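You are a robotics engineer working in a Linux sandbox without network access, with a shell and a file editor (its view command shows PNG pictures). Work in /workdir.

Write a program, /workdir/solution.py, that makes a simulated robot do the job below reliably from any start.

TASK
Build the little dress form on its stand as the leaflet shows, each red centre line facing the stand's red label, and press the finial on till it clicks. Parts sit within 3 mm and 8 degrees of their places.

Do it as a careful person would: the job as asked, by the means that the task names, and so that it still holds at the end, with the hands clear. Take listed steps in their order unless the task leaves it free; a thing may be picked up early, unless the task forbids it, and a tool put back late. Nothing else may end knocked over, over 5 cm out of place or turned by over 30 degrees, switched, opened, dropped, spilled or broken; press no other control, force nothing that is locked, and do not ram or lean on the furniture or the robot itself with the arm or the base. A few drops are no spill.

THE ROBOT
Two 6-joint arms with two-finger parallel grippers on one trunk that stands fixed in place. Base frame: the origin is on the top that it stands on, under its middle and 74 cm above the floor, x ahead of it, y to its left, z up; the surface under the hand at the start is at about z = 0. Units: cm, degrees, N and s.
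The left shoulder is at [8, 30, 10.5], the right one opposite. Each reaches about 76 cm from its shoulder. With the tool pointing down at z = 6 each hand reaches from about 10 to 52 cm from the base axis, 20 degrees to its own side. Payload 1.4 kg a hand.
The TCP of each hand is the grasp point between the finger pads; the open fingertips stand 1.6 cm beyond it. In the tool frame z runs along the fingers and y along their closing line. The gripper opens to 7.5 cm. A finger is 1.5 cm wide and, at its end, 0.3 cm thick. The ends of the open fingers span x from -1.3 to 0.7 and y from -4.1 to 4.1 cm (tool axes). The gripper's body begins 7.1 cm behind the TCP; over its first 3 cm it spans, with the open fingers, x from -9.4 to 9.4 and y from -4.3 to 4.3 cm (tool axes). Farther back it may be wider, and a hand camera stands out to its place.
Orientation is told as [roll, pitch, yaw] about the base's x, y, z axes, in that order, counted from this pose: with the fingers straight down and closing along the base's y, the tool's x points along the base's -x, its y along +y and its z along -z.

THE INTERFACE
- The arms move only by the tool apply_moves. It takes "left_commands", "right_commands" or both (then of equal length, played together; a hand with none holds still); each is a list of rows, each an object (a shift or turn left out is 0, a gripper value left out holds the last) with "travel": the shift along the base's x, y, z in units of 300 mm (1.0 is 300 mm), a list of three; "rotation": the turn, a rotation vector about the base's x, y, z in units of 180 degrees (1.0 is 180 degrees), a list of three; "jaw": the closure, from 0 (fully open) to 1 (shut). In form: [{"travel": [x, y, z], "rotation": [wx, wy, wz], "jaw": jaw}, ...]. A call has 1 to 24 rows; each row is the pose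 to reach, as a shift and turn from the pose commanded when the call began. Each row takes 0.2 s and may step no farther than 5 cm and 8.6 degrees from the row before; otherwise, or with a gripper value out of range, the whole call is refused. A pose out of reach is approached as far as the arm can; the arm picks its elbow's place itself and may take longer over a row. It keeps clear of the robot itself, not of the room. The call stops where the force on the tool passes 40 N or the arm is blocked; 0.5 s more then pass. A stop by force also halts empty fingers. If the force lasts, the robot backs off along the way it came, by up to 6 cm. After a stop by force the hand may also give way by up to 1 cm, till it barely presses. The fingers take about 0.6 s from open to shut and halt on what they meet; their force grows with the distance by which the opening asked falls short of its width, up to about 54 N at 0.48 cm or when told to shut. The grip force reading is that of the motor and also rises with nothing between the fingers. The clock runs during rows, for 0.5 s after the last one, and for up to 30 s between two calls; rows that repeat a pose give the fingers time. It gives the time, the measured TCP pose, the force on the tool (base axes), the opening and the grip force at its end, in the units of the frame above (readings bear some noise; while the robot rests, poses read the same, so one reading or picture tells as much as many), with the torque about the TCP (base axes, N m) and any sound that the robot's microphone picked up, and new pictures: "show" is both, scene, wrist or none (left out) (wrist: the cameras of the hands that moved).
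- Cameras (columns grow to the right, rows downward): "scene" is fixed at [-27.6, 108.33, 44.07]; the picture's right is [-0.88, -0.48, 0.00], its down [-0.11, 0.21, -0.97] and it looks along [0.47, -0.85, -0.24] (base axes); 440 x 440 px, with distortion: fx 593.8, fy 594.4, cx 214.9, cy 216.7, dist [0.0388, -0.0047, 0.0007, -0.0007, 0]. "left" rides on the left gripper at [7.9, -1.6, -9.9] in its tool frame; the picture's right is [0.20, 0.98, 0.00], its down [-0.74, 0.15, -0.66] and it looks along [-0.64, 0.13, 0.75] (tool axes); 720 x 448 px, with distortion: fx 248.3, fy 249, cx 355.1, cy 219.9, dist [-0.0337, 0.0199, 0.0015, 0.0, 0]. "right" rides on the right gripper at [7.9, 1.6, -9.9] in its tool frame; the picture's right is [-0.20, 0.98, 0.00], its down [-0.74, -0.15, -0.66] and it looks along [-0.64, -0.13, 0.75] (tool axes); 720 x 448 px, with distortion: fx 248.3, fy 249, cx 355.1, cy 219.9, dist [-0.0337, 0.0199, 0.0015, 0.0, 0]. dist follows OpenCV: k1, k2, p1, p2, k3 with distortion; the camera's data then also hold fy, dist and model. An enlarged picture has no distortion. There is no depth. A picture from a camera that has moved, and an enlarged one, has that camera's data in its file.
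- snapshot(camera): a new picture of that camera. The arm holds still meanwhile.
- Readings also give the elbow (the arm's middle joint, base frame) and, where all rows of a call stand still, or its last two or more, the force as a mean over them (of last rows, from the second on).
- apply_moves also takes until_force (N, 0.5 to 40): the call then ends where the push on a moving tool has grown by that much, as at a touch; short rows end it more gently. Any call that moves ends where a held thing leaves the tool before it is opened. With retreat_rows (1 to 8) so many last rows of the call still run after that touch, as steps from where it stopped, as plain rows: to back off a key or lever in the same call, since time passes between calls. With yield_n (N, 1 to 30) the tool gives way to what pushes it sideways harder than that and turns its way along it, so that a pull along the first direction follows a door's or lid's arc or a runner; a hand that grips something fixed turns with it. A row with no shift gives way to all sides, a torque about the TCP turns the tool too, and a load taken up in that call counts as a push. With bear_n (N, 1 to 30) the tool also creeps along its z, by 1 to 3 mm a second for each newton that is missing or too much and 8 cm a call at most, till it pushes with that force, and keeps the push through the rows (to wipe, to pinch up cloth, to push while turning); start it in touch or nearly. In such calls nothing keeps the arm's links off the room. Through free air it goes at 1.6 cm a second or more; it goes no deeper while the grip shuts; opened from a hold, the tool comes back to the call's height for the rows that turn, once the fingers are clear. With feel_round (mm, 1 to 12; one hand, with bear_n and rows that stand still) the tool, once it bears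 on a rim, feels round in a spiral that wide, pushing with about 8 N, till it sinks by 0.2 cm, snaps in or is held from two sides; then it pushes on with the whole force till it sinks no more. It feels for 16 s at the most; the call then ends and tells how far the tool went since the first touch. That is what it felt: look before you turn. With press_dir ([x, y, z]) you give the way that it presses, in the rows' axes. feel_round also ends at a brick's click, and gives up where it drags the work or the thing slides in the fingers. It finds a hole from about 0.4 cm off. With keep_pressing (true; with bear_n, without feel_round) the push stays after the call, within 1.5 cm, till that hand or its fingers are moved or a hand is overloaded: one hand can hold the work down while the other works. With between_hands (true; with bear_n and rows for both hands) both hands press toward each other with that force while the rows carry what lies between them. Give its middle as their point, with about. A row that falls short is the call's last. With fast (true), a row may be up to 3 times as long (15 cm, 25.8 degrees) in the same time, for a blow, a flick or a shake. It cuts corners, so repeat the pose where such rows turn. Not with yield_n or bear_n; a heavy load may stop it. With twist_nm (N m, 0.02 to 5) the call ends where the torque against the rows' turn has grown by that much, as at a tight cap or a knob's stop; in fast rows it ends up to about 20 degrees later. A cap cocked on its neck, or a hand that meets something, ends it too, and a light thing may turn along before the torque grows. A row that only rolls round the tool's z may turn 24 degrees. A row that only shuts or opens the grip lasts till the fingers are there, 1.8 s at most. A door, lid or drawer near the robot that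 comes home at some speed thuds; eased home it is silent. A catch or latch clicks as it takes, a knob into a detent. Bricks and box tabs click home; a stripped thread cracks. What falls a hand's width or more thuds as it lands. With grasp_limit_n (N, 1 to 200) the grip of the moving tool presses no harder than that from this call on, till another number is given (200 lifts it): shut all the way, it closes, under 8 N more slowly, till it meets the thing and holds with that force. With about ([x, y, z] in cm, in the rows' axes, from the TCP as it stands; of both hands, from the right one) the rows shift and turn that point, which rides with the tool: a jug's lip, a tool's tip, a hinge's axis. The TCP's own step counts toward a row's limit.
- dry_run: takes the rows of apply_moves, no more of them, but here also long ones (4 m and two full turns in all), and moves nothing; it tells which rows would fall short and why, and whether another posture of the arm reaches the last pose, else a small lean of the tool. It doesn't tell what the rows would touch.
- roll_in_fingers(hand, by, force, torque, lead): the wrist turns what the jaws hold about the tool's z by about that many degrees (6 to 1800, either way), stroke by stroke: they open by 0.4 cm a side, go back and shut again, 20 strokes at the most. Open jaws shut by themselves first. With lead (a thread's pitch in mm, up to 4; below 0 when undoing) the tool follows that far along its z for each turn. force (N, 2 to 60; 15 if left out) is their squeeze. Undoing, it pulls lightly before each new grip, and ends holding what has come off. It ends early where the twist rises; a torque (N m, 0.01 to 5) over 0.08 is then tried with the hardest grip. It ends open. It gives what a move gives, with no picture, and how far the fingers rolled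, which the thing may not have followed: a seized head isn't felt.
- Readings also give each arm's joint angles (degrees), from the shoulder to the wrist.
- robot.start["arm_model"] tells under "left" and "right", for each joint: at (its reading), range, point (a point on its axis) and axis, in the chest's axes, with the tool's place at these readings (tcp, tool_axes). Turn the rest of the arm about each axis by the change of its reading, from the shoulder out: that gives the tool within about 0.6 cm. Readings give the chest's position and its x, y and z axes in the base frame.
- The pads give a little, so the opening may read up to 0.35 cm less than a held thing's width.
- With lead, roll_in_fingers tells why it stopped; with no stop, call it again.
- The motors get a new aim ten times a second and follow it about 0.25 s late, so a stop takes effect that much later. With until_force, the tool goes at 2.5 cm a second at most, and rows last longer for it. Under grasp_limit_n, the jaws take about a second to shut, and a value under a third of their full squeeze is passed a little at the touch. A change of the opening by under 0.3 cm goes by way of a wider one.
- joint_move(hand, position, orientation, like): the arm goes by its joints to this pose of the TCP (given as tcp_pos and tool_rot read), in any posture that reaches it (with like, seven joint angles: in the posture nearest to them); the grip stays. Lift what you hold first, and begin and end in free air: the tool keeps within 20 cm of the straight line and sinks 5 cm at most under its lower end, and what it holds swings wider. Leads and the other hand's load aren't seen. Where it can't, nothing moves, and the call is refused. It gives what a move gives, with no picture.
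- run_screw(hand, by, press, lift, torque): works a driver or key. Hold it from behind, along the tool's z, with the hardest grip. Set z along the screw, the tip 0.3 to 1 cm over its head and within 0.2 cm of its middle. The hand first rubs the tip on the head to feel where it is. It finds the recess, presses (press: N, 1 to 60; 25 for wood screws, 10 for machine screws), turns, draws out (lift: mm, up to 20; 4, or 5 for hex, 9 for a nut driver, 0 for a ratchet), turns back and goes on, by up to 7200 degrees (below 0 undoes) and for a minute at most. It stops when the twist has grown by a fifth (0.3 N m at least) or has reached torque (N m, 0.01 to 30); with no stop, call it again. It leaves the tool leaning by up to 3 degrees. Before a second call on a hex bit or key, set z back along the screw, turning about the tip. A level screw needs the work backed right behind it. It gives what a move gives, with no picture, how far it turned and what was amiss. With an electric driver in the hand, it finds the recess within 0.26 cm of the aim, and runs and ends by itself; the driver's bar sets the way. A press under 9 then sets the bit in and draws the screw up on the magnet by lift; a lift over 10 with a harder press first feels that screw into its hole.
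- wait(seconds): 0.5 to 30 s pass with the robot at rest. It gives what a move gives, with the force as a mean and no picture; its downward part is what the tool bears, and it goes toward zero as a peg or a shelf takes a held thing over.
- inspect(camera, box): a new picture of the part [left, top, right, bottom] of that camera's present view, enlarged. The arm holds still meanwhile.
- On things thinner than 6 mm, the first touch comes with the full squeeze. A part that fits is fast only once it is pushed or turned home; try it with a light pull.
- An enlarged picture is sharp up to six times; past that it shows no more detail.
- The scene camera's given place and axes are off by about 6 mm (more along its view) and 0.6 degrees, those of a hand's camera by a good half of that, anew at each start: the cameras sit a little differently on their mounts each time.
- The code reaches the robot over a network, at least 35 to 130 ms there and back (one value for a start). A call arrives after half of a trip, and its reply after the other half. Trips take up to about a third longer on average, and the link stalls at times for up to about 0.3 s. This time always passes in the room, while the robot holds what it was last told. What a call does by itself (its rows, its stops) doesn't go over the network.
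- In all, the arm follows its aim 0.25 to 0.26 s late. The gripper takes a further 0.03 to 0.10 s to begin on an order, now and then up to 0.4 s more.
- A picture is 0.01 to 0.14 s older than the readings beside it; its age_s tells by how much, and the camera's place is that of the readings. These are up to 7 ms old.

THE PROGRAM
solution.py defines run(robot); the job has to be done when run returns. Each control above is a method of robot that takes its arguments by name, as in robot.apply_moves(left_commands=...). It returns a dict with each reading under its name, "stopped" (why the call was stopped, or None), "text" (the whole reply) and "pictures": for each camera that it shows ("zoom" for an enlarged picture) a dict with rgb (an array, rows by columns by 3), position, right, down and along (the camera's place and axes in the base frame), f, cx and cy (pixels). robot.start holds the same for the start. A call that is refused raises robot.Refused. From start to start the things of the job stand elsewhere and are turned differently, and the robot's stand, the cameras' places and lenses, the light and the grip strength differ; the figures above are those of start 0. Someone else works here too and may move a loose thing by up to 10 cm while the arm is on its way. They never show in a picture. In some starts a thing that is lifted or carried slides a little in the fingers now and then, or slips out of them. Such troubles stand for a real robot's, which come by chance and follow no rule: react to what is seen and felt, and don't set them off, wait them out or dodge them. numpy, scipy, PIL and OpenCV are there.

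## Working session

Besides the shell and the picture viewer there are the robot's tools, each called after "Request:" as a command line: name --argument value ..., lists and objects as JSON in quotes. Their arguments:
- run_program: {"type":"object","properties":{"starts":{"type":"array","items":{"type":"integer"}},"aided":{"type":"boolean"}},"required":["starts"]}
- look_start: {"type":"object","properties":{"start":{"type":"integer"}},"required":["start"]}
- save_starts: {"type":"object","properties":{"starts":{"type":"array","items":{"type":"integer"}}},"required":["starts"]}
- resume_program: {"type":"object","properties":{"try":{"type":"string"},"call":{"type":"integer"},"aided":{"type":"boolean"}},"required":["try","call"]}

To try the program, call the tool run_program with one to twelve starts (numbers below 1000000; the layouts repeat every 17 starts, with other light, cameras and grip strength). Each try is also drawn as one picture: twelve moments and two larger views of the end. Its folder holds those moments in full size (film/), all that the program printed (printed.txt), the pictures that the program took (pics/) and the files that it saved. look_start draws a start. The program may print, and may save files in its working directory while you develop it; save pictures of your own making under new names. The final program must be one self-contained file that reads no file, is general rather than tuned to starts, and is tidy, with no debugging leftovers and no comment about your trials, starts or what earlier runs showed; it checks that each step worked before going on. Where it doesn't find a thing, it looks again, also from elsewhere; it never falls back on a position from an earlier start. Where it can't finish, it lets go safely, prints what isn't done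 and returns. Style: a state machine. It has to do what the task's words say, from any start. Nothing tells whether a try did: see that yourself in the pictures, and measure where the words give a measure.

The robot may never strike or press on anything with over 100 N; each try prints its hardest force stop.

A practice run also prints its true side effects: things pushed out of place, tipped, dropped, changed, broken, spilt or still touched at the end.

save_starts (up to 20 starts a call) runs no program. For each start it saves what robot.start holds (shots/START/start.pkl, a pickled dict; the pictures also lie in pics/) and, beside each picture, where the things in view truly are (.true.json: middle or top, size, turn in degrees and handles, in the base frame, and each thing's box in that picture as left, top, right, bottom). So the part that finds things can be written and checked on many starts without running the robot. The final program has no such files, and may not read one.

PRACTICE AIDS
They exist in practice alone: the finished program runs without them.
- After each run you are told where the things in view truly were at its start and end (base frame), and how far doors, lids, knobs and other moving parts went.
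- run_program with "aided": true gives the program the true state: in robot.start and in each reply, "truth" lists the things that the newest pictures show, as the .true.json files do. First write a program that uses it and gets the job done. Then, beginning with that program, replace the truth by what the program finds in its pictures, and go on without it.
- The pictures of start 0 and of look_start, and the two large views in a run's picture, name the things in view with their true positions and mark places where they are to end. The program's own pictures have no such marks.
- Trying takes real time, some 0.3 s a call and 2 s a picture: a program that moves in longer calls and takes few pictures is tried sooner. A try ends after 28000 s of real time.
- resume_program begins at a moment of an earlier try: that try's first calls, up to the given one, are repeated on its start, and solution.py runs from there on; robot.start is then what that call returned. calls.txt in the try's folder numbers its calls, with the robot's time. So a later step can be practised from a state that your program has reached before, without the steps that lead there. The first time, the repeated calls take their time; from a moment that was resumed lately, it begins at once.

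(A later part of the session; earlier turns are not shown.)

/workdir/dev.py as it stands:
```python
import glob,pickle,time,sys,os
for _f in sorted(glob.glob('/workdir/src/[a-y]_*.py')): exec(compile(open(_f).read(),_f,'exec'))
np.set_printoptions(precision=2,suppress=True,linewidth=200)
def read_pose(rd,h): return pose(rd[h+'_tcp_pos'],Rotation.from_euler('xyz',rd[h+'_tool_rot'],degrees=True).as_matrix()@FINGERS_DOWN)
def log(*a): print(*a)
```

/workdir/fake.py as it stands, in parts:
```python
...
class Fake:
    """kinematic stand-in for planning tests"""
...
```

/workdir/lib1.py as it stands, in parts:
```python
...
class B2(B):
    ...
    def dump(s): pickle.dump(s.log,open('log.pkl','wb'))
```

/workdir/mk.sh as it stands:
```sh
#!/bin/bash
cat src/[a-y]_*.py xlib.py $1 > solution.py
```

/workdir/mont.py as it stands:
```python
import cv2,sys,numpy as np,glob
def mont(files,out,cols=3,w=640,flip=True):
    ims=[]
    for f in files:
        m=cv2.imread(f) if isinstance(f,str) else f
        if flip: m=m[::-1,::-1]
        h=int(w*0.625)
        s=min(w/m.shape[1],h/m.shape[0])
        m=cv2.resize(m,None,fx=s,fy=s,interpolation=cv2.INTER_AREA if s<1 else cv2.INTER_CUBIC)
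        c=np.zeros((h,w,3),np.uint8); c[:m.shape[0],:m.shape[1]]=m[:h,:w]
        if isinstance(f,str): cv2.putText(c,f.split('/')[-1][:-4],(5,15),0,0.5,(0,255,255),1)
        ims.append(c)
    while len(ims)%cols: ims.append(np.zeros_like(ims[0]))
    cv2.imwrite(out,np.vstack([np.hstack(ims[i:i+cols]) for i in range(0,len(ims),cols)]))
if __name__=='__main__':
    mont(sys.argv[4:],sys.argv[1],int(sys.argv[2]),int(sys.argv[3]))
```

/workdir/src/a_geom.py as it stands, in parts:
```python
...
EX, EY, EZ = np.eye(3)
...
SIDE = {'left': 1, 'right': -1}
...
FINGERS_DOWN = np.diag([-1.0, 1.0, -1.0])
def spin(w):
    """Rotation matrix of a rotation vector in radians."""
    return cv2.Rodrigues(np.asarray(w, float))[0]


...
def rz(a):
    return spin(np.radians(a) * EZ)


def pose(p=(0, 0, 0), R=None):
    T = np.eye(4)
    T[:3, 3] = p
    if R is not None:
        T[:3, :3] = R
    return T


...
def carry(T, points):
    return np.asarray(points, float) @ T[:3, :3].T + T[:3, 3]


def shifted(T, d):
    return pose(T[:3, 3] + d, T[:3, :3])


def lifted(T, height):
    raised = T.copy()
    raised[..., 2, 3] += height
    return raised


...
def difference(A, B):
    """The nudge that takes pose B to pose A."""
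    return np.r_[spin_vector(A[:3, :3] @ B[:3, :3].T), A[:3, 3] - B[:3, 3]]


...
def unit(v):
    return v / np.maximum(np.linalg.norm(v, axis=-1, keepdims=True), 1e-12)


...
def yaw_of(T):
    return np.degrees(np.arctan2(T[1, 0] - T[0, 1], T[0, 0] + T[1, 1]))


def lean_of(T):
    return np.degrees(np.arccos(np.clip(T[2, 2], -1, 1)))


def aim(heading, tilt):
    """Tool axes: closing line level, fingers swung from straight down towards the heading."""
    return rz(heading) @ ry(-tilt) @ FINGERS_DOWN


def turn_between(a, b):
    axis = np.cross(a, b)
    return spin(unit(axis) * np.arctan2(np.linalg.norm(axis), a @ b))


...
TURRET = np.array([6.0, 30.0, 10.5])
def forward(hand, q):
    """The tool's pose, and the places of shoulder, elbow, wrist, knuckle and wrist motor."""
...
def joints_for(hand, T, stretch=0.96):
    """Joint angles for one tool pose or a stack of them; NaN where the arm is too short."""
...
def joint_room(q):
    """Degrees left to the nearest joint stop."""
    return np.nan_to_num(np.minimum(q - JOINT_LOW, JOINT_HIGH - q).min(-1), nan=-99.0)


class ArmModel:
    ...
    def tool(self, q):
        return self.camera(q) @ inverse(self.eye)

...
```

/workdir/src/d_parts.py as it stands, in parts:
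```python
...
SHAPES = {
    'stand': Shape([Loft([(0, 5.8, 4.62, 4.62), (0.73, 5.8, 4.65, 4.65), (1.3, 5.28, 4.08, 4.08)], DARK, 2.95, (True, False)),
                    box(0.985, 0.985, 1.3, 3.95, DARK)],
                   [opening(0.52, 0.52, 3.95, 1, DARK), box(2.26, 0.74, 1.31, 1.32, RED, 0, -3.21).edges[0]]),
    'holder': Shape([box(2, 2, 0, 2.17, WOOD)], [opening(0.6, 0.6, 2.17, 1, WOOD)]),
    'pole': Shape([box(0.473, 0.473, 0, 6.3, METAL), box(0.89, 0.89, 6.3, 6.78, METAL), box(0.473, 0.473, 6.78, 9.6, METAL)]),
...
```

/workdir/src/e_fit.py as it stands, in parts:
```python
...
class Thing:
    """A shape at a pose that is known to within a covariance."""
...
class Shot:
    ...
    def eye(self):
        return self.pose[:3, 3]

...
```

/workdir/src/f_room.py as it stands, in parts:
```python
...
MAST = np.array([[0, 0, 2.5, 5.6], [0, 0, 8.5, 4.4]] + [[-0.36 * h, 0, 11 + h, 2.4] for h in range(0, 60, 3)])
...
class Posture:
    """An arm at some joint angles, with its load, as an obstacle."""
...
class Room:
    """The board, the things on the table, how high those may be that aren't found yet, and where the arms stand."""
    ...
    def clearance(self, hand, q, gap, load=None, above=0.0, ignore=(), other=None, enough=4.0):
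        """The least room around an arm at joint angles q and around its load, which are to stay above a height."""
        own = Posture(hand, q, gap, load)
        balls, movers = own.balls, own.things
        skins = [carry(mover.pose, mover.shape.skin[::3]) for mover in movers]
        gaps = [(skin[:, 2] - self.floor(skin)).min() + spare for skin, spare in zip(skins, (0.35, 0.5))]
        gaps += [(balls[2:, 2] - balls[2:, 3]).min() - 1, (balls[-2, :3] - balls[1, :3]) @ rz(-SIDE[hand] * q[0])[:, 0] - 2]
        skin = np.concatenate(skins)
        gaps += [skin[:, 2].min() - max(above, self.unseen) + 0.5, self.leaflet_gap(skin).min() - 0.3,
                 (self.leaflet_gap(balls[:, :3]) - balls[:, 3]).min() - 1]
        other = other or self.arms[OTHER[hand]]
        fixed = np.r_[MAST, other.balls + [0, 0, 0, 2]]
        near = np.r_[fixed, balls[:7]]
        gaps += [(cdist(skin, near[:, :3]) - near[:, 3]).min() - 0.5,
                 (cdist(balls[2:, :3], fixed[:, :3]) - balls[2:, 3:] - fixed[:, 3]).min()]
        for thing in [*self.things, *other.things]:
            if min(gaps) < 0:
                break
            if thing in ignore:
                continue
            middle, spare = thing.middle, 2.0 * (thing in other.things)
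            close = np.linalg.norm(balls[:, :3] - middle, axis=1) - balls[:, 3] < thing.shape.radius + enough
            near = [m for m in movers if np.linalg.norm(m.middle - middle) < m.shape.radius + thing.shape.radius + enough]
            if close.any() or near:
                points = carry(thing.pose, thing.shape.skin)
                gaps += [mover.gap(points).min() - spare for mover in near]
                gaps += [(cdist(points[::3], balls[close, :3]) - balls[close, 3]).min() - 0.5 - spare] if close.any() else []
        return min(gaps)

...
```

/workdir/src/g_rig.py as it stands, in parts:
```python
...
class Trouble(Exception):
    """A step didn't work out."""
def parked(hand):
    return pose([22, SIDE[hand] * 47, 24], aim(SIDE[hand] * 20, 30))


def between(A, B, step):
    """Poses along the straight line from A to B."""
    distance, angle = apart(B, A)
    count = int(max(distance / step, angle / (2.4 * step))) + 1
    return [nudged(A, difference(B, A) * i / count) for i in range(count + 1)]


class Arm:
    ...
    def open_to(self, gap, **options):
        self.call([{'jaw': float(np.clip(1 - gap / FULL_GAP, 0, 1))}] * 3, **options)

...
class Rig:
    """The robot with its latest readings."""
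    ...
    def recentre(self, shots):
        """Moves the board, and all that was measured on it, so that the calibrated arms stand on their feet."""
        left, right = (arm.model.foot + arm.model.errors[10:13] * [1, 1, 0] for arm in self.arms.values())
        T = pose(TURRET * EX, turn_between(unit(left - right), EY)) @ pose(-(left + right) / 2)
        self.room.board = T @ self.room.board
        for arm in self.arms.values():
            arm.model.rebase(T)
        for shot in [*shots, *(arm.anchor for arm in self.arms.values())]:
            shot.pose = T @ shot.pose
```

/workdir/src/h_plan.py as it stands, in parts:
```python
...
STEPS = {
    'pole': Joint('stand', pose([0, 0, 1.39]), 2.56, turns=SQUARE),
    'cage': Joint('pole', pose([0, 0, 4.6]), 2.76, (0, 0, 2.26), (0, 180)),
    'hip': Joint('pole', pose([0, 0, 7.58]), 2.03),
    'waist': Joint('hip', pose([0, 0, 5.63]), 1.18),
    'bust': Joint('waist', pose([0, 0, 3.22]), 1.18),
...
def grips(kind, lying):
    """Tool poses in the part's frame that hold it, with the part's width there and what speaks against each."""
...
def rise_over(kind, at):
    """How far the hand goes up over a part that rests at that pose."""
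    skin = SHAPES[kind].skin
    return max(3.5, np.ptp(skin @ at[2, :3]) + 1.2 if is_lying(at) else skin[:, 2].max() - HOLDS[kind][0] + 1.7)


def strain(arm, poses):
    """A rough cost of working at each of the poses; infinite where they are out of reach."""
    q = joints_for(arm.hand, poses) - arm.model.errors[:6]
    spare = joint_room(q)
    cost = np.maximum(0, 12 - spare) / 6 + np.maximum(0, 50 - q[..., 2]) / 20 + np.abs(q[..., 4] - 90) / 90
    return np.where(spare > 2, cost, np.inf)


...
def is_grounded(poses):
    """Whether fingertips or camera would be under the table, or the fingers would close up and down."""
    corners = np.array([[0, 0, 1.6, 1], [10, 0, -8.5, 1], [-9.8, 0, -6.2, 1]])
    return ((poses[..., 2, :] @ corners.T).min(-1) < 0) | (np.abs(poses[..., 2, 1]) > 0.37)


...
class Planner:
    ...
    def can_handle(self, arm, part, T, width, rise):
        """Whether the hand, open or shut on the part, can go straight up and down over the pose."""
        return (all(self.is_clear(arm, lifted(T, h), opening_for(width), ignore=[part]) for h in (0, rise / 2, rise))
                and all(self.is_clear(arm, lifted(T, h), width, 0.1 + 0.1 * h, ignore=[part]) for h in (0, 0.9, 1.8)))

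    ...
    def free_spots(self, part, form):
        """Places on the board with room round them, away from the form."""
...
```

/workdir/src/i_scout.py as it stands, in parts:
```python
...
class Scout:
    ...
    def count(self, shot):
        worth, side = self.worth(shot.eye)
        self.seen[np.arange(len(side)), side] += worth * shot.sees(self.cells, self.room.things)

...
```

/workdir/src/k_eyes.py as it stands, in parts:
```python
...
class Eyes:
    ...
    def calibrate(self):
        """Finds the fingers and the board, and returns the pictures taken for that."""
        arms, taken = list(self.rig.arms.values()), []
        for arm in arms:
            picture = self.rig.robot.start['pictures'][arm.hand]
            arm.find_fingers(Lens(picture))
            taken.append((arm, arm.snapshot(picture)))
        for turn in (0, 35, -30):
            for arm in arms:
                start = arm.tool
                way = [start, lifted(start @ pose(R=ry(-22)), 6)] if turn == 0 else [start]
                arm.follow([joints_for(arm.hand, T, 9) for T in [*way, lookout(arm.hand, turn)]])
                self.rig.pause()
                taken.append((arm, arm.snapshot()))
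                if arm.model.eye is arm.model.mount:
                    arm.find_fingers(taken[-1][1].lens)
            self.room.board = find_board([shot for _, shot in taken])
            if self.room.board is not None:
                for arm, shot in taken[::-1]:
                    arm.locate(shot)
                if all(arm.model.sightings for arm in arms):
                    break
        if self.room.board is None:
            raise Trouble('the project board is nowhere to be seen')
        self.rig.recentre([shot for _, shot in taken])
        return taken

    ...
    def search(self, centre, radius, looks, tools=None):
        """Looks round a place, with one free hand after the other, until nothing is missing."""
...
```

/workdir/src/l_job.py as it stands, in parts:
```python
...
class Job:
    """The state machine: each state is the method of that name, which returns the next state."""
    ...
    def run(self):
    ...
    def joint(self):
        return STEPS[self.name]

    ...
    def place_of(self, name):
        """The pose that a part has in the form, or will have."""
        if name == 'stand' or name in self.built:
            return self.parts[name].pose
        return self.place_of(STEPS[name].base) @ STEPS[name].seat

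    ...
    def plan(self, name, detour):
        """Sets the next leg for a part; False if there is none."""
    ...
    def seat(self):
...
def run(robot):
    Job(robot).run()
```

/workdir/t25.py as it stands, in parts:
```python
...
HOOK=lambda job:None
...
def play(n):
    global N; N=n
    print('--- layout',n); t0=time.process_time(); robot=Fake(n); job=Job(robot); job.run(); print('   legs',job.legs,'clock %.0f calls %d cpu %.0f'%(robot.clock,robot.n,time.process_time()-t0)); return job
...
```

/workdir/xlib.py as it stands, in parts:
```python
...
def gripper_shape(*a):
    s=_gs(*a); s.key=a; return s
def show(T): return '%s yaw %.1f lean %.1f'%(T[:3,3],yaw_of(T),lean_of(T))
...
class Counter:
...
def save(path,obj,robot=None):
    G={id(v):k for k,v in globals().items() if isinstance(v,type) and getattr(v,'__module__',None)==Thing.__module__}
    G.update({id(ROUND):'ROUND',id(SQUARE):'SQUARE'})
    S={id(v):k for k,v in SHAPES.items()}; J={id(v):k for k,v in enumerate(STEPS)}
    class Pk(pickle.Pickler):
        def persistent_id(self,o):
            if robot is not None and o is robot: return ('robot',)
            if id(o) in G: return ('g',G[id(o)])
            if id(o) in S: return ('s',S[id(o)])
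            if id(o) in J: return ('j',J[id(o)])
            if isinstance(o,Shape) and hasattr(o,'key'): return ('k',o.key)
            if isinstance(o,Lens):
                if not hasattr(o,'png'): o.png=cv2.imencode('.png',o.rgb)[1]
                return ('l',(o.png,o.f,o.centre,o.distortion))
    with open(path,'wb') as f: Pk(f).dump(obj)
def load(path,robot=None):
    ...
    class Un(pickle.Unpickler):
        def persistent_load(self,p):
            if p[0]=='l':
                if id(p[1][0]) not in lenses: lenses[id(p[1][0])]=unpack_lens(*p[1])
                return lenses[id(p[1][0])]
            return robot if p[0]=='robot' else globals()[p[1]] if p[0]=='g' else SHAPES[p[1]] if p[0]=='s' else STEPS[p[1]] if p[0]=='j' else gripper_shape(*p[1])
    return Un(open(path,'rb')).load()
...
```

```bash
cd /workdir; pkill -f t25.py; cp -r src src_bak3; tail -5 off1.txt | cut -c1-150; ls shots/7/pics shots/9/pics; python3 - <<'E'
from mont import mont
import cv2,inspect
print(inspect.signature(mont))
ims=[cv2.resize(cv2.imread(f'shots/{n}/pics/000_scene.png'),None,fx=1.6,fy=1.6) for n in (7,9,12,8)]
import numpy as np
print([i.shape for i in ims])
h=max(i.shape[0] for i in ims);w=max(i.shape[1] for i in ims)
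ims=[np.pad(i,((0,h-i.shape[0]),(0,w-i.shape[1]),(0,0))) for i in ims]
cv2.imwrite('v/a.jpg',np.vstack([np.hstack(ims[:2]),np.hstack(ims[2:])]))
E
```

```text
   bust 4 left grip yaw 0 tilt 50 w 0.9 FINAL [31.6  -2.   18.42] yaw -90.0 lean 0.0 535.7
   first arm 4 left grip yaw 180 tilt 15 w 2.7 stage [31.6 28.   0.6] yaw -120.0 lean 0.0 537.6
   first arm 99 right grip yaw 180 tilt 50 w 2.7 FINAL [31.6  -8.37 17.79] yaw -90.0 lean 0.0 542.8
   second arm 4 left grip yaw -167 tilt 35 w 2.6 FINAL [31.6   4.37 17.79] yaw 90.0 lean 0.0 551.1
   neck 4 right grip yaw 105 tilt 10 w 2.6 stage [ 36.6 -22.    0.6] yaw -120.0 lean 0.0 554.1
shots/7/pics:
000_left.json
000_left.png
000_left.true.json
000_right.json
000_right.png
000_right.true.json
000_scene.json
000_scene.png
000_scene.true.json

shots/9/pics:
000_left.json
000_left.png
000_left.true.json
000_right.json
000_right.png
000_right.true.json
000_scene.json
000_scene.png
000_scene.true.json
(files, out, cols=3, w=640, flip=True)
[(704, 704, 3), (704, 704, 3), (704, 704, 3), (704, 704, 3)]
```

View /workdir/v/a.jpg

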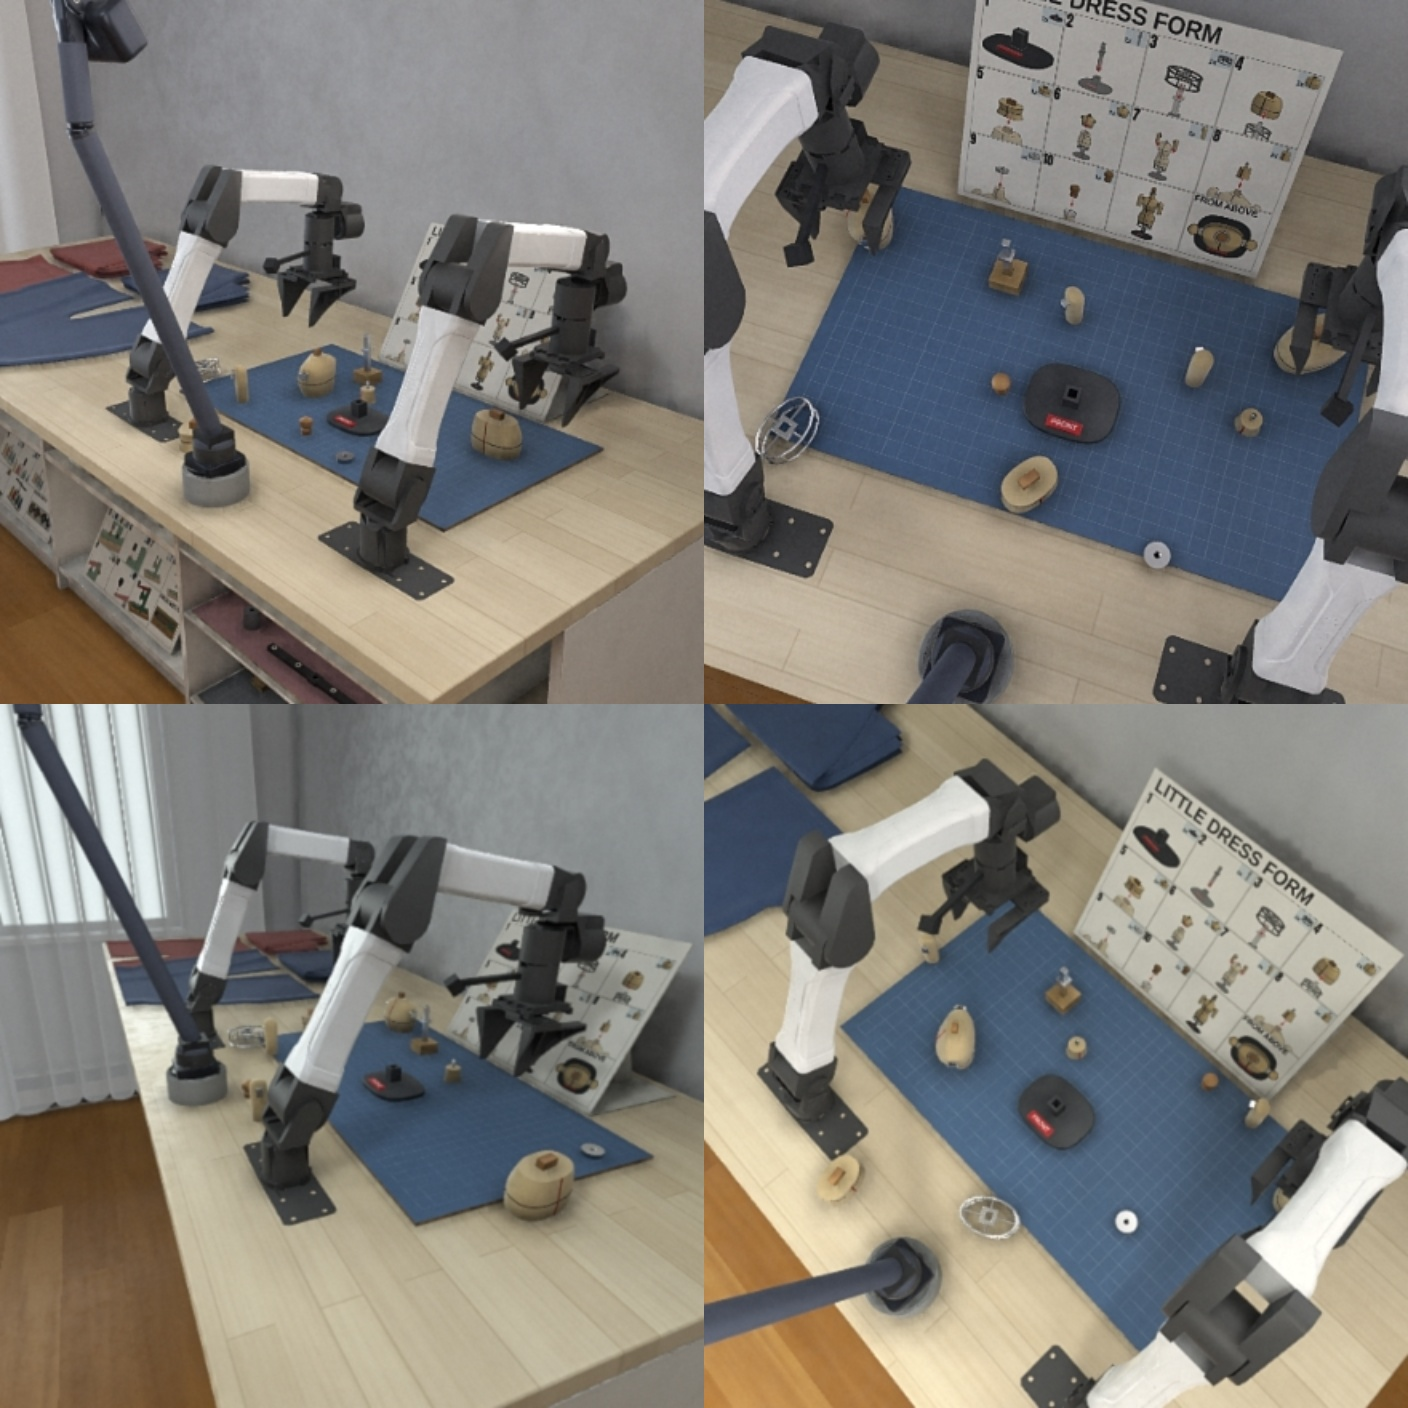

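```bash
cd /workdir; python3 - <<'E'
import re
def sub(f,a,b,n=1):
    s=open(f).read(); assert s.count(a)>=1,(f,a); open(f,'w').write(s.replace(a,b) if n==0 else s.replace(a,b,n))
open('ed.py','w').write('''def sub(f,a,b):
    f=f if '/' in f or f.endswith('.py') else __import__('glob').glob('src/%s_*.py'%f)[0]
    s=open(f).read(); assert s.count(a)==1,(f,s.count(a),a); open(f,'w').write(s.replace(a,b))
''')
from ed import sub
sub('f',"""            close = np.linalg.norm(balls[:, :3] - middle, axis=1) - balls[:, 3] < thing.shape.radius + enough
""","""            close = np.linalg.norm(balls[:, :3] - middle, axis=1) - balls[:, 3] < thing.shape.radius + enough
            close[:2] = False
""")
sub('g','''        """Moves the board, and all that was measured on it, so that the calibrated arms stand on their feet."""
        left, right = (arm.model.foot + arm.model.errors[10:13] * [1, 1, 0] for arm in self.arms.values())
        T = pose(TURRET * EX, turn_between(unit(left - right), EY)) @ pose(-(left + right) / 2)
''','''        """Moves the board, and all that was measured on it, so that the fingers are on the whole where they are read."""
        pairs = [(arm.model.tool(q), forward(arm.hand, q)[0]) for arm in self.arms.values() for q, *_ in arm.model.sightings]
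        true, read = (np.array(poses)[:, :2, 3] @ [1, 1j] for poses in zip(*pairs))
        turn = np.angle(np.vdot(true - true.mean(), read - read.mean()))
        shift = read.mean() - true.mean() * np.exp(1j * turn)
        T = pose([shift.real, shift.imag, 0], spin(turn * EZ))
''')
sub('k',"        if self.room.board is None:\n            raise Trouble('the project board is nowhere to be seen')","        if not any(arm.model.sightings for arm in arms):\n            self.room.board = None\n            raise Trouble('the project board is nowhere to be seen')")
sub('xlib.py',"J={id(v):k for k,v in enumerate(STEPS)}","J={id(v):k for k,v in STEPS.items()}")
sub('xlib.py',"STEPS[p[1]] if p[0]=='j'","STEPS.get(p[1]) if p[0]=='j'")
E
cat > t27.py <<'E'
__name__='x'
exec(open('t25.py').read())
def hook(job): raise KeyboardInterrupt(job)
def setup(n):
    global HOOK,N
    N=n; HOOK=hook
    try: Job(Fake(n)).run()
    except KeyboardInterrupt as e: return e.args[0]
job=setup(7)
for k,v in job.parts.items(): print(k,show(v.pose))
for nm in ['pole','cage','hip','waist','bust']:
    job.parts[nm].pose=job.place_of(nm); job.built.append(nm)
P=job.planner
for nm in ('first arm','second arm'):
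    part=job.parts[nm]; joint=STEPS[nm]; seat=job.place_of(nm)
    poses,widths,dislike=grips('arm',False)
    for arm in job.rig.arms.values():
        ok=[g for g in range(len(poses)) if P.can_handle(arm,part,part.pose@poses[g],widths[g],rise_over('arm',part.pose))]
        ok2=[g for g in range(len(poses)) if P.can_handle(arm,part,seat@poses[g],widths[g],joint.hover)]
        f=lambda ok:[(int(yaw_of(poses[g]@pose(R=FINGERS_DOWN))),int(round(180-lean_of(poses[g])))) for g in ok]
        print(nm,arm.hand,len(ok),len(ok2),f(ok2))
    print(len(P.free_spots(part,seat[:3,3])),job.plan(nm,4))
E
python3 t27.py
```

```text
   invented second arm
stand [31.6  3.   0.6] yaw -90.0 lean 0.0
holder [45.6 16.   0.6] yaw -90.0 lean 0.0
hip [ 41.07 -19.59   0.6 ] yaw -93.0 lean 0.0
bust [35.46 18.89  0.6 ] yaw -165.0 lean 0.0
waist [ 6.8 16.1  0. ] yaw -145.0 lean 0.0
cage [23.5 39.4  0. ] yaw -162.0 lean 0.0
pole [45.6 16.   0.6] yaw -90.0 lean 0.0
first arm [22.3  24.56  0.6 ] yaw -25.0 lean 0.0
second arm [ 21.6 -27.    0.6] yaw 0.0 lean 0.0
neck [39.3  9.1  0.6] yaw -96.0 lean 0.0
finial [22.1  5.8  0.6] yaw -173.0 lean 0.0
plate [20.3 -6.1  0.6] yaw 83.0 lean 0.0
first arm left 0 0 []
first arm right 0 25 [(155, 25), (155, 30), (155, 35), (155, 40), (155, 45), (155, 50), (155, 55), (155, 60), (167, 30), (167, 35), (167, 40), (167, 45), (167, 50), (167, 55), (167, 60), (180, 35), (180, 40), (180, 45), (180, 50), (180, 55), (180, 60), (-167, 45), (-167, 50), (-167, 55), (-167, 60)]
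   first arm 4 None 2.4
35 False
second arm left 0 20 [(180, 40), (180, 45), (180, 50), (180, 55), (180, 60), (-167, 30), (-167, 35), (-167, 40), (-167, 45), (-167, 50), (-167, 55), (-167, 60), (-155, 25), (-155, 30), (-155, 35), (-155, 40), (-155, 45), (-155, 50), (-155, 55), (-155, 60)]
second arm right 0 0 []
   second arm 4 None 3.7
37 False
```

```bash
cd /workdir; cat > t28.py <<'E'
exec(open('t27.py').read().split('job=setup')[0])
job=setup(0); P=job.planner; job.room.things=[]
job.room.board=pose([35.6,0,0])
def count(kind,at,wide):
    part=Thing(kind,SHAPES[kind],at); poses,widths,dislike=grips(kind,wide); arm=job.rig.arms['left']; n=0
    for arm in job.rig.arms.values():
        work=at@poses; rise=rise_over(kind,at)
        e=np.where(is_grounded(work),np.inf,np.maximum(strain(arm,work),strain(arm,lifted(work,rise))))
        for g in np.argsort(e+dislike):
            if np.isinf(e[g]): break
            if P.can_handle(arm,part,work[g],widths[g],rise): return True
    return False
if __name__=='x' and len(sys.argv)>1:
  for kind in sys.argv[1:]:
    yaws=range(0,360 if kind=='arm' else 180 if kind=='cage' else 90,30 if kind=='arm' else 20 if kind=='cage' else 15)
    print(kind,'(failing yaws narrow/wide of %d); columns y 0..52'%len(yaws))
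    for x in (2,6,10,14,18,22,26,30,50,55):
        row=''
        for y in range(0,53,4):
            if np.hypot(x,y)<9 or np.hypot(x-6,y-30)<9: row+='  --- '; continue
            f=[yw for yw in yaws if not count(kind,pose([x,y,0.6*(x>16 and y<34)],rz(yw)),False)]
            w=[yw for yw in f if not count(kind,pose([x,y,0.6*(x>16 and y<34)],rz(yw)),True)]
            row+=' %2d/%-2d'%(len(f),len(w)) if f else '   .  '
        print('x %2d'%x,row,flush=True)
E
(python3 t28.py cage waist > o1.txt &  python3 t28.py arm finial > o2.txt; wait); cat o1.txt o2.txt
```

```text
cage (failing yaws narrow/wide of 9); columns y 0..52
x  2   ---   ---   ---   2/2   3/2   9/9   ---   ---   ---   ---   9/9   3/3    .     .  
x  6   ---   ---   6/5   3/3   4/4   8/8   ---   ---   ---   ---   9/9   6/6    .     .  
x 10   4/4    .     .    1/1   1/1   7/6   ---   ---   ---   ---   9/9   3/3    .     .  
x 14    .     .     .     .     .    4/4   8/8   ---   ---   9/9   8/8   2/2    .     .  
x 18    .     .     .     .     .     .    4/4   9/9   8/8   7/7   2/2    .     .     .  
x 22    .     .     .     .     .     .    1/1   2/2   2/2    .     .     .     .     .  
x 26    .     .     .     .     .     .     .     .     .     .     .     .     .     .  
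x 30    .     .     .     .     .     .     .     .     .     .     .     .     .     .  
x 50    .     .     .     .     .     .     .     .     .     .     .     .     .    1/1 
x 55   8/8   8/8   8/8   8/8   8/8   8/8   8/8   8/8   8/8   9/8   9/8   9/8   9/8   9/8 
waist (failing yaws narrow/wide of 6); columns y 0..52
x  2   ---   ---   ---    .     .    6/6   ---   ---   ---   ---   6/6    .     .     .  
x  6   ---   ---    .     .     .    4/4   ---   ---   ---   ---   6/6    .     .     .  
x 10    .     .     .     .     .    1/1   ---   ---   ---   ---   6/6    .     .     .  
x 14    .     .     .     .     .     .    3/3   ---   ---   6/6   4/4    .     .     .  
x 18    .     .     .     .     .     .     .    3/3   4/4   3/0    .     .     .     .  
x 22    .     .     .     .     .     .     .     .     .     .     .     .     .     .  
x 26    .     .     .     .     .     .     .     .     .     .     .     .     .     .  
x 30    .     .     .     .     .     .     .     .     .     .     .     .     .     .  
x 50    .     .     .     .     .     .     .     .     .     .     .     .     .     .  
x 55   1/0   1/0   1/0   1/0   1/0   1/0   1/0   1/0   1/0   2/2   2/2   2/2   2/2   2/2 
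arm (failing yaws narrow/wide of 12); columns y 0..52
x  2   ---   ---   ---   1/0   1/0  12/12  ---   ---   ---   ---  12/12  2/0   1/0    .  
x  6   ---   ---   1/0    .    2/0   9/0   ---   ---   ---   ---  12/12  3/0   1/0    .  
x 10    .     .     .     .     .    5/0   ---   ---   ---   ---  12/12  3/0   1/0    .  
x 14    .     .     .     .     .    5/0   8/0   ---   ---  12/12 12/12  2/0    .     .  
x 18    .     .     .     .     .     .    2/0   8/0  12/12  9/0   3/0   1/0    .     .  
x 22    .     .     .     .     .     .     .    1/0   2/0   2/0    .     .     .     .  
x 26    .     .     .     .     .     .     .     .     .     .     .     .     .     .  
x 30    .     .     .     .     .     .     .     .     .     .     .     .     .     .  
x 50    .     .     .     .     .     .     .     .     .     .     .     .     .     .  
x 55   4/0   4/0   4/0   4/0   4/0   4/0   4/0   4/0   4/0   8/0   8/0   8/0   8/0   8/0 
finial (failing yaws narrow/wide of 6); columns y 0..52
x  2   ---   ---   ---    .     .    6/6   ---   ---   ---   ---   6/6    .     .     .  
x  6   ---   ---    .     .     .    6/0   ---   ---   ---   ---   6/6    .     .     .  
x 10    .     .     .     .     .     .    ---   ---   ---   ---   6/6    .     .     .  
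x 14    .     .     .     .     .     .    6/6   ---   ---   6/6    .     .     .     .  
x 18    .     .     .     .     .     .     .     .     .     .     .     .     .     .  
x 22    .     .     .     .     .     .     .     .     .     .     .     .     .     .  
x 26    .     .     .     .     .     .     .     .     .     .     .     .     .     .  
x 30    .     .     .     .     .     .     .     .     .     .     .     .     .     .  
x 50    .     .     .     .     .     .     .     .     .     .     .     .     .     .  
x 55    .     .     .     .     .     .     .     .     .    6/0   6/0   6/0   6/0   6/0 
```

```bash
cd /workdir; grep -l dry_run *.py; grep -h -i -m5 "dry" runs/*/printed.txt | cut -c1-300 | head -20; grep -h -i "itself\|own body\|self" runs/*/printed.txt | cut -c1-250 | sort | uniq -c | sort -rn | head
```

```text
      1     return self.play(between(self.reading, self.reading_for(T), step), **options)
      1     return np.array([difference(self.camera(q, self.errors + step), T)
      1     J = self.slopes(q)
```

```bash
cd /workdir; cat > e8.py <<'E'
def run(robot):
    rig=Rig(robot); arm=rig.arms['left']; rnd=np.random.default_rng(0); out=[]
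    arm.open_to(7.5)
    arm.play(between(arm.reading,pose([34,30,16],aim(0,5)),2.5))
    T0=arm.reading; t0=time.time()
    while len(out)<900 and time.time()-t0<420:
        a=rnd.uniform(-115,60); r=rnd.uniform(7,20)
        p=np.array([6,30,0])+r*rz(a)[:,0]+[0,0,rnd.uniform(2.5,9)]
        T=pose(p,aim(rnd.uniform(-180,180),rnd.uniform(-30,60)))
        q=joints_for('left',T)
        if joint_room(q)<1 or is_grounded(T): continue
        own=Posture('left',q,7.5); skin=carry(T,own.things[0].shape.skin[::3]); near=np.r_[MAST,own.balls[:7]]
        c=(cdist(skin,near[:,:3])-near[:,3]).min()-0.5; k=(own.balls[-2,:3]-own.balls[1,:3])@rz(-q[0])[:,0]-2
        if not -6<min(c,k)<1.5: continue
        q0=joints_for('left',T0); qa=joints_for('left',shifted(T,rz(-q[0])@[12,0,4]))
        if joint_room(qa)<1: continue
        way=[forward('left',q0+(qa-q0)*t)[0] for t in (0.33,0.66,1)]+[T]
        rows=[{'travel':(d[3:]/30).tolist(),'rotation':(d[:3]/np.pi).tolist()} for d in (difference(x,T0) for x in way)]
        try: rep=robot.dry_run(left_commands=rows)
        except robot.Refused as e: print('refused',e); out.append(None); continue
        out.append((T,q,c,k,rep['text']))
        if len(out)<25: print(T[:3,3],q,'%.1f %.1f'%(c,k),rep['text'][:600],list(rep) if len(out)==1 else '')
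    pickle.dump(out,open('dry.pkl','wb')); print(len(out),time.time()-t0)
E
./mk.sh e8.py
```

```text
(no output)
```

Request:
run_program --starts '[7]' --aided true

```text
start 7: the program ran to its end; ended at 62 s after 902 calls; force stops 0; side effects: none; picture: runs/018_start7/film.png
truly, at the start (base frame, cm): square form pole middle [45.6, 16.0, 5.4], turned -90.0 degrees; skirt cage middle [23.5, 39.4, 1.8], turned -162.0 degrees; hip section middle [41.2, -19.6, 4.0], turned -93.0 degrees; waist section middle [6.8, 16.1, 2.2], turned -145.0 degrees; bust section middle [35.4, 19.1, 4.8], turned -165.0 degrees; neck section middle [39.3, 9.1, 2.5], turned -96.0 degrees; form arm middle [22.0, 24.7, 4.2], turned -25.0 degrees; neck plate middle [20.3, -6.1, 1.0], turned 83.0 degrees; wooden finial middle [22.1, 5.8, 2.1], turned -173.0 degrees; blue project board middle [35.6, 3.0, 1.4], turned -90.0 degrees; small form stand middle [31.6, 3.0, 2.6], turned -90.0 degrees; dress form leaflet middle [65.4, 3.0, 13.3], turned -90.0 degrees
truly, at the end (base frame, cm): square form pole middle [45.6, 16.0, 5.4], turned -90.0 degrees; skirt cage middle [23.5, 39.4, 1.8], turned -162.0 degrees; hip section middle [41.2, -19.6, 4.0], turned -93.0 degrees; waist section middle [6.8, 16.1, 2.2], turned -145.0 degrees; bust section middle [35.4, 19.1, 4.8], turned -165.0 degrees; neck section middle [39.3, 9.1, 2.5], turned -96.0 degrees; form arm middle [22.0, 24.7, 4.2], turned -25.0 degrees; neck plate middle [20.3, -6.1, 1.0], turned 83.0 degrees; wooden finial middle [22.1, 5.8, 2.1], turned -173.0 degrees; small form stand middle [31.6, 3.0, 2.6], turned -90.0 degrees; blue project board middle [35.6, 3.0, 1.4], turned -90.0 degrees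; dress form leaflet middle [65.4, 3.0, 13.3], turned -90.0 degrees
.12  68.76  72.41  52.98] -1.0 11.8 every row is in reach 
[16.15 34.7   7.68] [  -6.56  -41.31  141.55   80.46   87.49 -105.45] -3.9 5.7 left hand would fall short: row 4 (row 4: the arm would meet the robot's body; short by 2.4 cm and 0.0 degrees; no clear posture reaches the last pose from here) 
[20.98 22.41  8.44] [ 46.71 -61.   152.91  47.2  117.18  27.82] -1.9 4.5 left hand would fall short: row 4 (row 4: the arm would meet the robot's body; short by 1.5 cm and 0.0 degrees; no clear posture reaches the last pose from here; it does with the tool turned by [2.0, 15.0, 0.0] degrees about the base axes) 
[11.48 24.23  5.6 ] [ 42.34 -44.07 146.62  69.65  92.32  16.46] -2.6 5.9 left hand would fall short: row 4 (row 4: the arm would meet the robot's body; short by 2.4 cm and 0.0 degrees; no clear posture reaches the last pose from here) 
[16.85 39.75  2.76] [-37.36 -36.99 151.38  48.78 103.1   36.83] 0.2 9.1 every row is in reach 
[ 7.04 17.95  7.39] [ 95.96 -39.66 141.26  71.78 112.03  72.79] -2.3 7.2 left hand would fall short: row 4 (row 4: the arm would meet the robot's body; short by 1.1 cm and 0.0 degrees; no clear posture reaches the last pose from here; it does with the tool turned by [13.0, 6.0, 4.0] degrees about the base axes) 
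[ 5.22 13.58  4.32] [ 71.76 -64.   162.4   41.38  61.88 -29.14] -5.0 4.3 left hand would fall short: row 4 (row 4: the arm would meet the robot's body; short by 5.0 cm and 0.0 degrees; no clear posture reaches the last pose from here; it does with the tool turned by [4.0, 9.0, -11.0] degrees about the base axes) 
[10.97 22.16  6.89] [ 54.93 -30.32 139.55  71.07  89.97   5.54] -3.6 9.7 left hand would fall short: row 4 (row 4: the arm would meet the robot's body; short by 2.8 cm and 0.0 degrees; no clear posture reaches the last pose from here) 
[12.15 37.36  5.83] [-111.14  -50.11  152.37   81.13   75.07   77.06] -5.6 2.5 left hand would fall short: row 3, 4 (row 3: joint 6 at its end (1 is at the shoulder); short by 4.1 cm and 116.0 degrees; no clear posture reaches the last pose from here) 
[12.16 36.53  6.33] [-58.8  -12.59 135.74  74.21  86.42  11.29] -1.7 13.8 left hand would fall short: row 4 (row 4: the arm would meet the robot's body; short by 2.5 cm and 0.0 degrees; no clear posture reaches the last pose from here; it does with the tool turned by [-13.0, 26.0, -6.0] degrees about the base axes) 
[14.08 15.84  8.36] [ 59.32  -5.33 121.28  72.55  89.65   2.32] 0.8 19.1 every row is in reach 
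900 238.2746081352234
```

```bash
cd /workdir; cat > t29.py <<'E'
exec(open('dev.py').read())
import re
D=[d for d in pickle.load(open('runs/018_start7/dry.pkl','rb')) if d]
rows=[]
why=collections.Counter()
for T,q,c,k,txt in D:
    if 'every row' in txt: rows.append((T,q,c,k,0.)); why['ok']+=1; continue
    m=re.search(r"short: row ([\d, ]+) \(row (\d): ([^;]*); short by ([\d.]+) cm and ([\d.]+)",txt)
    why[m.group(2),m.group(3)]+=1
    if m.group(2)=='4' and 'body' in m.group(3): rows.append((T,q,c,k,float(m.group(4))+.01))
print(why)
c=np.array([r[2] for r in rows]); s=np.array([r[4] for r in rows]); k=np.array([r[3] for r in rows])
for lo in np.arange(-6,2,.5):
    m=(c>=lo)&(c<lo+.5); print(lo,m.sum(),'fail %.2f'%(s[m]>0).mean(),'short',np.percentile(s[m],[10,50,90]) if m.any() else '')
for lo in np.arange(-6,6,1):
    m=(k>=lo)&(k<lo+1)&(c>-1); print('k',lo,m.sum(),(s[m]>0).sum())
pickle.dump(rows,open('dryrows.pkl','wb'))
E
python3 t29.py 2>&1 | grep -v Warn
```

```text
  m=(c>=lo)&(c<lo+.5); print(lo,m.sum(),'fail %.2f'%(s[m]>0).mean(),'short',np.percentile(s[m],[10,50,90]) if m.any() else '')
  ret = ret.dtype.type(ret / rcount)
Counter({('4', "the arm would meet the robot's body"): 498, 'ok': 264, ('3', "the arm would meet the robot's body"): 104, ('3', 'joint 6 at its end (1 is at the shoulder)'): 28, ('2', "the arm would meet the robot's body"): 4, ('3', 'joint 4, 6 at its end (1 is at the shoulder)'): 2})
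-6.0 33 fail 1.00 short [4.67 6.11 8.41]
-5.5 87 fail 1.00 short [3.77 5.51 9.05]
-5.0 75 fail 1.00 short [3.69 5.41 9.21]
-4.5 67 fail 1.00 short [2.51 4.01 7.39]
-4.0 60 fail 1.00 short [1.9  3.21 4.92]
-3.5 43 fail 1.00 short [1.45 2.31 4.57]
-3.0 52 fail 1.00 short [1.12 1.81 2.81]
-2.5 35 fail 0.80 short [0.   0.91 1.87]
-2.0 45 fail 0.51 short [0.   0.41 1.47]
-1.5 50 fail 0.30 short [0.   0.   2.55]
-1.0 35 fail 0.14 short [0.   0.   1.17]
-0.5 38 fail 0.08 short [0. 0. 0.]
0.0 46 fail 0.04 short [0. 0. 0.]
0.5 45 fail 0.07 short [0. 0. 0.]
1.0 51 fail 0.04 short [0. 0. 0.]
1.5 0 fail nan short 
k -6 0 0
k -5 0 0
k -4 0 0
k -3 0 0
k -2 0 0
k -1 0 0
k 0 0 0
k 1 0 0
k 2 0 0
k 3 0 0
k 4 1 0
k 5 1 0
```

```bash
cd /workdir; cat > t30.py <<'E'
exec(open('dev.py').read())
rows=pickle.load(open('dryrows.pkl','rb'))
sk=gripper_shape('left',7.5).skin
print(len(sk))
for T,q,c,k,s in sorted(rows,key=lambda r:-r[2]):
    if s>0 and c>-1.3:
        own=Posture('left',q,7.5); skin=carry(T,sk); near=np.r_[own.balls[:7],MAST]; d=cdist(skin,near[:,:3])-near[:,3]
        i,j=np.unravel_index(d.argmin(),d.shape)
        print('c %.1f short %.1f'%(c,s),T[:3,3],q.round(),'ball',j,'pt',sk[i],'low',skin[skin[:,2].argmin()])
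E
python3 t30.py
```

```text
3300
c 1.3 short 0.8 [23.48 35.43  3.56] [-53. -37. 158.  41.  37. -69.] ball 0 pt [ 6.58 -3.1  -9.89] low [10.58 37.88  0.19]
c 1.1 short 0.9 [ 6.5  14.43  3.47] [ 87. -26. 144.  56. 102.  66.] ball 1 pt [ 0.6   6.35 -6.4 ] low [ 5.02 10.98  1.78]
c 0.8 short 1.9 [12.08 18.57  4.41] [ 81. -11. 137.  65.  97. -32.] ball 2 pt [ 8.96 -3.1  -8.5 ] low [ 8.55 19.86  2.73]
c 0.7 short 3.3 [ 5.88 17.15  3.33] [ 58.  -2. 138.  64.  75.  35.] ball 1 pt [ 0.6   6.35 -5.2 ] low [ 4.4  13.7   1.65]
c 0.6 short 0.9 [10.53 15.72  3.81] [  66.  -24.  142.   66.   70. -101.] ball 1 pt [-2.81 -6.35 -6.4 ] low [ 9.63 19.36  2.1 ]
c 0.1 short 1.5 [ 7.15 13.87  2.66] [ 72. -25. 147.  59.  91. 104.] ball 1 pt [-7.11  6.35 -6.4 ] low [ 8.66 10.39  1.04]
c 0.1 short 0.5 [21.58 30.33  3.05] [ 15. -50. 158.  44. 114.  38.] ball 1 pt [ 1.5  5.4 -8.8] low [23.83 27.3   1.41]
c -0.0 short 1.0 [13.11 17.63  2.91] [ 62. -27. 146.  61.  77. -89.] ball 1 pt [-2.09 -6.35 -6.4 ] low [11.51 21.03  1.22]
c -0.3 short 2.2 [ 8.43 17.89  5.57] [ 54. -15. 137.  68.  81.  38.] ball 1 pt [ 0.6   6.35 -5.2 ] low [ 7.61 14.23  3.89]
c -0.4 short 4.7 [ 4.17 19.08  3.08] [ 73.  -4. 139.  65.  79.  27.] ball 0 pt [ 0.6   4.32 -0.03] low [ 1.49 16.45  1.39]
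c -0.6 short 2.4 [ 7.07 19.17  4.83] [ 71. -24. 142.  65.  88.  28.] ball 1 pt [ 1.5  5.4 -6.2] low [ 4.88 16.09  3.21]
c -0.7 short 2.7 [10.54 18.66  5.74] [ 77. -30. 141.  65.  87. -40.] ball 1 pt [ 1.5 -5.4 -6.2] low [ 7.41 20.78  4.09]
c -0.8 short 2.2 [14.62 19.6   4.4 ] [ 89. -20. 145.  64. 107. -60.] ball 1 pt [-1.01 -6.35 -6.4 ] low [12.73 22.84  2.71]
c -0.8 short 1.1 [12.52 17.09  3.43] [  70.  -28.  145.   65.   81. -105.] ball 1 pt [-6.03 -6.35 -6.4 ] low [12.54 20.85  1.76]
c -1.0 short 1.2 [12.03 18.39  4.89] [ 77.   1. 129.  71.  97. -17.] ball 3 pt [10.1  -3.1  -8.91] low [ 8.3  18.78  3.2 ]
c -1.1 short 10.3 [14.94 18.45  6.02] [ 99. -23. 147.  66. 115. -67.] ball 1 pt [-4.24 -6.35 -6.4 ] low [14.44 22.17  4.34]
c -1.1 short 2.5 [14.07 19.93  4.93] [ 92. -15. 143.  67. 109. -51.] ball 1 pt [ 0.6  -6.35 -6.1 ] low [12.06 23.11  3.24]
c -1.1 short 2.5 [ 7.63 15.06  3.37] [ 40. -24. 152.  58.  67.  75.] ball 0 pt [-6.75  6.35 -5.2 ] low [ 9.71 11.94  1.69]
c -1.1 short 1.7 [13.2  37.03  3.94] [-53. -31. 146.  63.  91.  23.] ball 1 pt [ 6.44 -0.1  -8.5 ] low [16.7  35.58  2.32]
c -1.1 short 9.2 [ 9.25 11.19  3.8 ] [ 88. -11. 134.  65. 112. 111.] ball 8 pt [10.1  -3.1  -9.62] low [10.75  7.76  2.09]
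c -1.1 short 3.9 [21.74 33.98  2.55] [-49. -46. 162.  44.  43. -64.] ball 0 pt [ 6.58 -3.1  -9.89] low [ 8.57 36.24  0.26]
c -1.2 short 2.9 [12.91 37.74  4.61] [-75.  -1. 136.  71.  79.  21.] ball 0 pt [0.6  4.02 1.6 ] low [16.66 38.07  2.94]
c -1.2 short 1.3 [ 8.03 21.11  5.25] [ 60.  -6. 136.  73.  84.  14.] ball 0 pt [0.6  4.02 1.6 ] low [ 5.29 18.55  3.57]
```

```bash
cd /workdir; cat > t31.py <<'E'
exec(open('dev.py').read())
from scipy.optimize import minimize
rows=pickle.load(open('dryrows.pkl','rb'))
sk=gripper_shape('left',7.5).skin[::3]
Y=np.array([r[4]>0 for r in rows]); S=np.array([carry(r[0],sk) for r in rows]).astype('f4'); Jn=np.array([forward('left',r[1])[1] for r in rows]).astype('f4')
def seg(P,a,b):
    d=(b-a)[:,None]; t=(((P-a[:,None])*d).sum(-1)/(d*d).sum(-1)).clip(0,1); return np.linalg.norm(P-a[:,None]-t[...,None]*d,axis=-1),t
du,tu=seg(S,Jn[:,0],Jn[:,1]); up=[np.where((tu>=a)&(tu<=b),du,99).min(1) for a,b in ((0,0.2),(0.2,.5),(.5,1))]
fo=seg(S,Jn[:,1],Jn[:,2])[0].min(1); ma=(np.linalg.norm(S[:,:,None]-MAST[:8,:3],axis=-1)-MAST[:8,3]).min((1,2))
L=S-np.array([6,30,0],'f4'); R=np.hypot(L[...,0],L[...,1])
def gaps(p):
    d=np.abs(L)-np.array([p[0],p[1],p[2]],'f4'); bx=(np.linalg.norm(d.clip(0),axis=-1)+d.max(-1).clip(None,0)).min(1)-1
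    cy=np.maximum(R-p[3],L[...,2]-p[4]).min(1)
    return np.array([bx,cy,up[0]-p[5],up[1]-p[6],up[2]-p[7],ma-p[8]])
def loss(p):
    g=gaps(p).min(0); return np.logaddexp(0,np.where(Y,g,-g)/0.3).clip(None,6).sum()
p=np.array([3.5,10,2,4,9,4,4,4,0.]); print(loss(p))
for it in range(4):
    for i in range(len(p)):
        for st in (1,.4,.15):
            while True:
                c=[p+np.eye(len(p))[i]*st*s for s in (-1,0,1)]; v=[loss(x) for x in c]; b=int(np.argmin(v))
                if v[b]>v[1]-0.05: break
                p=c[b]
    print(p,loss(p))
G=gaps(p); g=G.min(0); print(np.bincount(G.argmin(0)[np.abs(g)<1]))
for lo in np.arange(-3,3,.5):
    m=(g>=lo)&(g<lo+.5); print(lo,m.sum(),Y[m].sum())
for i in np.nonzero(Y&(g>0.4))[0]: print(rows[i][0][:3,3],rows[i][1].round(),G[:,i],rows[i][4])
E
python3 t31.py
```

```text
126.4399555395449
[ 3.9  10.4   3.    6.15  9.    4.    2.4   4.   -0.4 ] 91.97225063180991
[ 3.05 10.25  3.6   6.15  8.85  4.    2.4   4.   -0.4 ] 80.30497926865134
[ 2.8  10.25  3.85  6.15  8.85  4.    2.4   4.   -0.4 ] 78.14282505379674
[ 2.65 10.1   4.25  6.15  8.85  4.    2.4   4.   -0.4 ] 77.1723520452322
[41 60 92  3  0  3]
-3.0 49 49
-2.5 69 69
-2.0 52 52
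-1.5 52 51
-1.0 57 53
-0.5 44 34
0.0 42 10
0.5 56 3
1.0 20 0
1.5 43 0
2.0 36 0
2.5 51 0
[18.41 26.79  4.66] [  -8.  -26.  143.   74.   59. -112.] [ 4.4   0.5   0.57  8.47 95.   22.02] 0.41000000000000003
[14.94 18.45  6.02] [ 99. -23. 147.  66. 115. -67.] [ 0.92  0.58  0.94  8.78 95.    6.74] 10.31
[ 1.94 17.01  7.94] [  69.  -31.  141.   79.   46. -105.] [ 2.5   1.33  0.54  7.21 95.    8.45] 0.51
```

```bash
cd /workdir; python3 - <<'E'
from ed import sub
sub('f','''class Posture:
''','''def foot_gap(hand, P):
    """How far points are from the space that the robot keeps clear round an arm's foot plate and turret."""
    local = np.abs(P - TURRET * [1, SIDE[hand], 0])
    beyond = local - [2.7, 10.1, 4.2]
    plate = np.linalg.norm(beyond.clip(0), axis=1) + beyond.max(1).clip(None, 0) - 1
    return np.minimum(plate, np.maximum(np.hypot(local[:, 0], local[:, 1]) - 6.15, local[:, 2] - 8.9))


class Posture:
''')
sub('f','''        near = np.r_[fixed, balls[:7]]
        gaps += [(cdist(skin, near[:, :3]) - near[:, 3]).min() - 0.5,
''','''        near = np.r_[fixed, balls[1:7] - [0, 0, 0, 1.6]]
        gaps += [(cdist(skin, near[:, :3]) - near[:, 3]).min() - 0.4, foot_gap(hand, skins[0]).min() - 0.1,
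''')
sub('f',"[5.5] * 2 + [5] * 7","[5.5] * 2 + [5.2] + [5] * 6")
E
python3 - <<'E'
exec(open('/workdir/dev.py').read())
rows=pickle.load(open('/workdir/dryrows.pkl','rb'))
room=Room(); room.board=pose([35.6,0,-5]); room.unseen=-9; room.floor=lambda P:-9+0*P[:,0]; other=Posture('right',joints_for('right',parked('right')),7.5)
g=np.array([room.clearance('left',r[1],7.5,other=other,above=-9) for r in rows]); Y=np.array([r[4]>0 for r in rows])
for lo in np.arange(-2,3,.4):
    m=(g>=lo)&(g<lo+.4); print('%.1f'%lo,m.sum(),Y[m].sum())
E
```

```text
-2.0 46 46
-1.6 36 35
-1.2 44 43
-0.8 37 27
-0.4 31 21
-0.0 41 7
0.4 47 1
0.8 16 0
1.2 28 0
1.6 32 0
2.0 27 0
2.4 41 0
2.8 18 0
```

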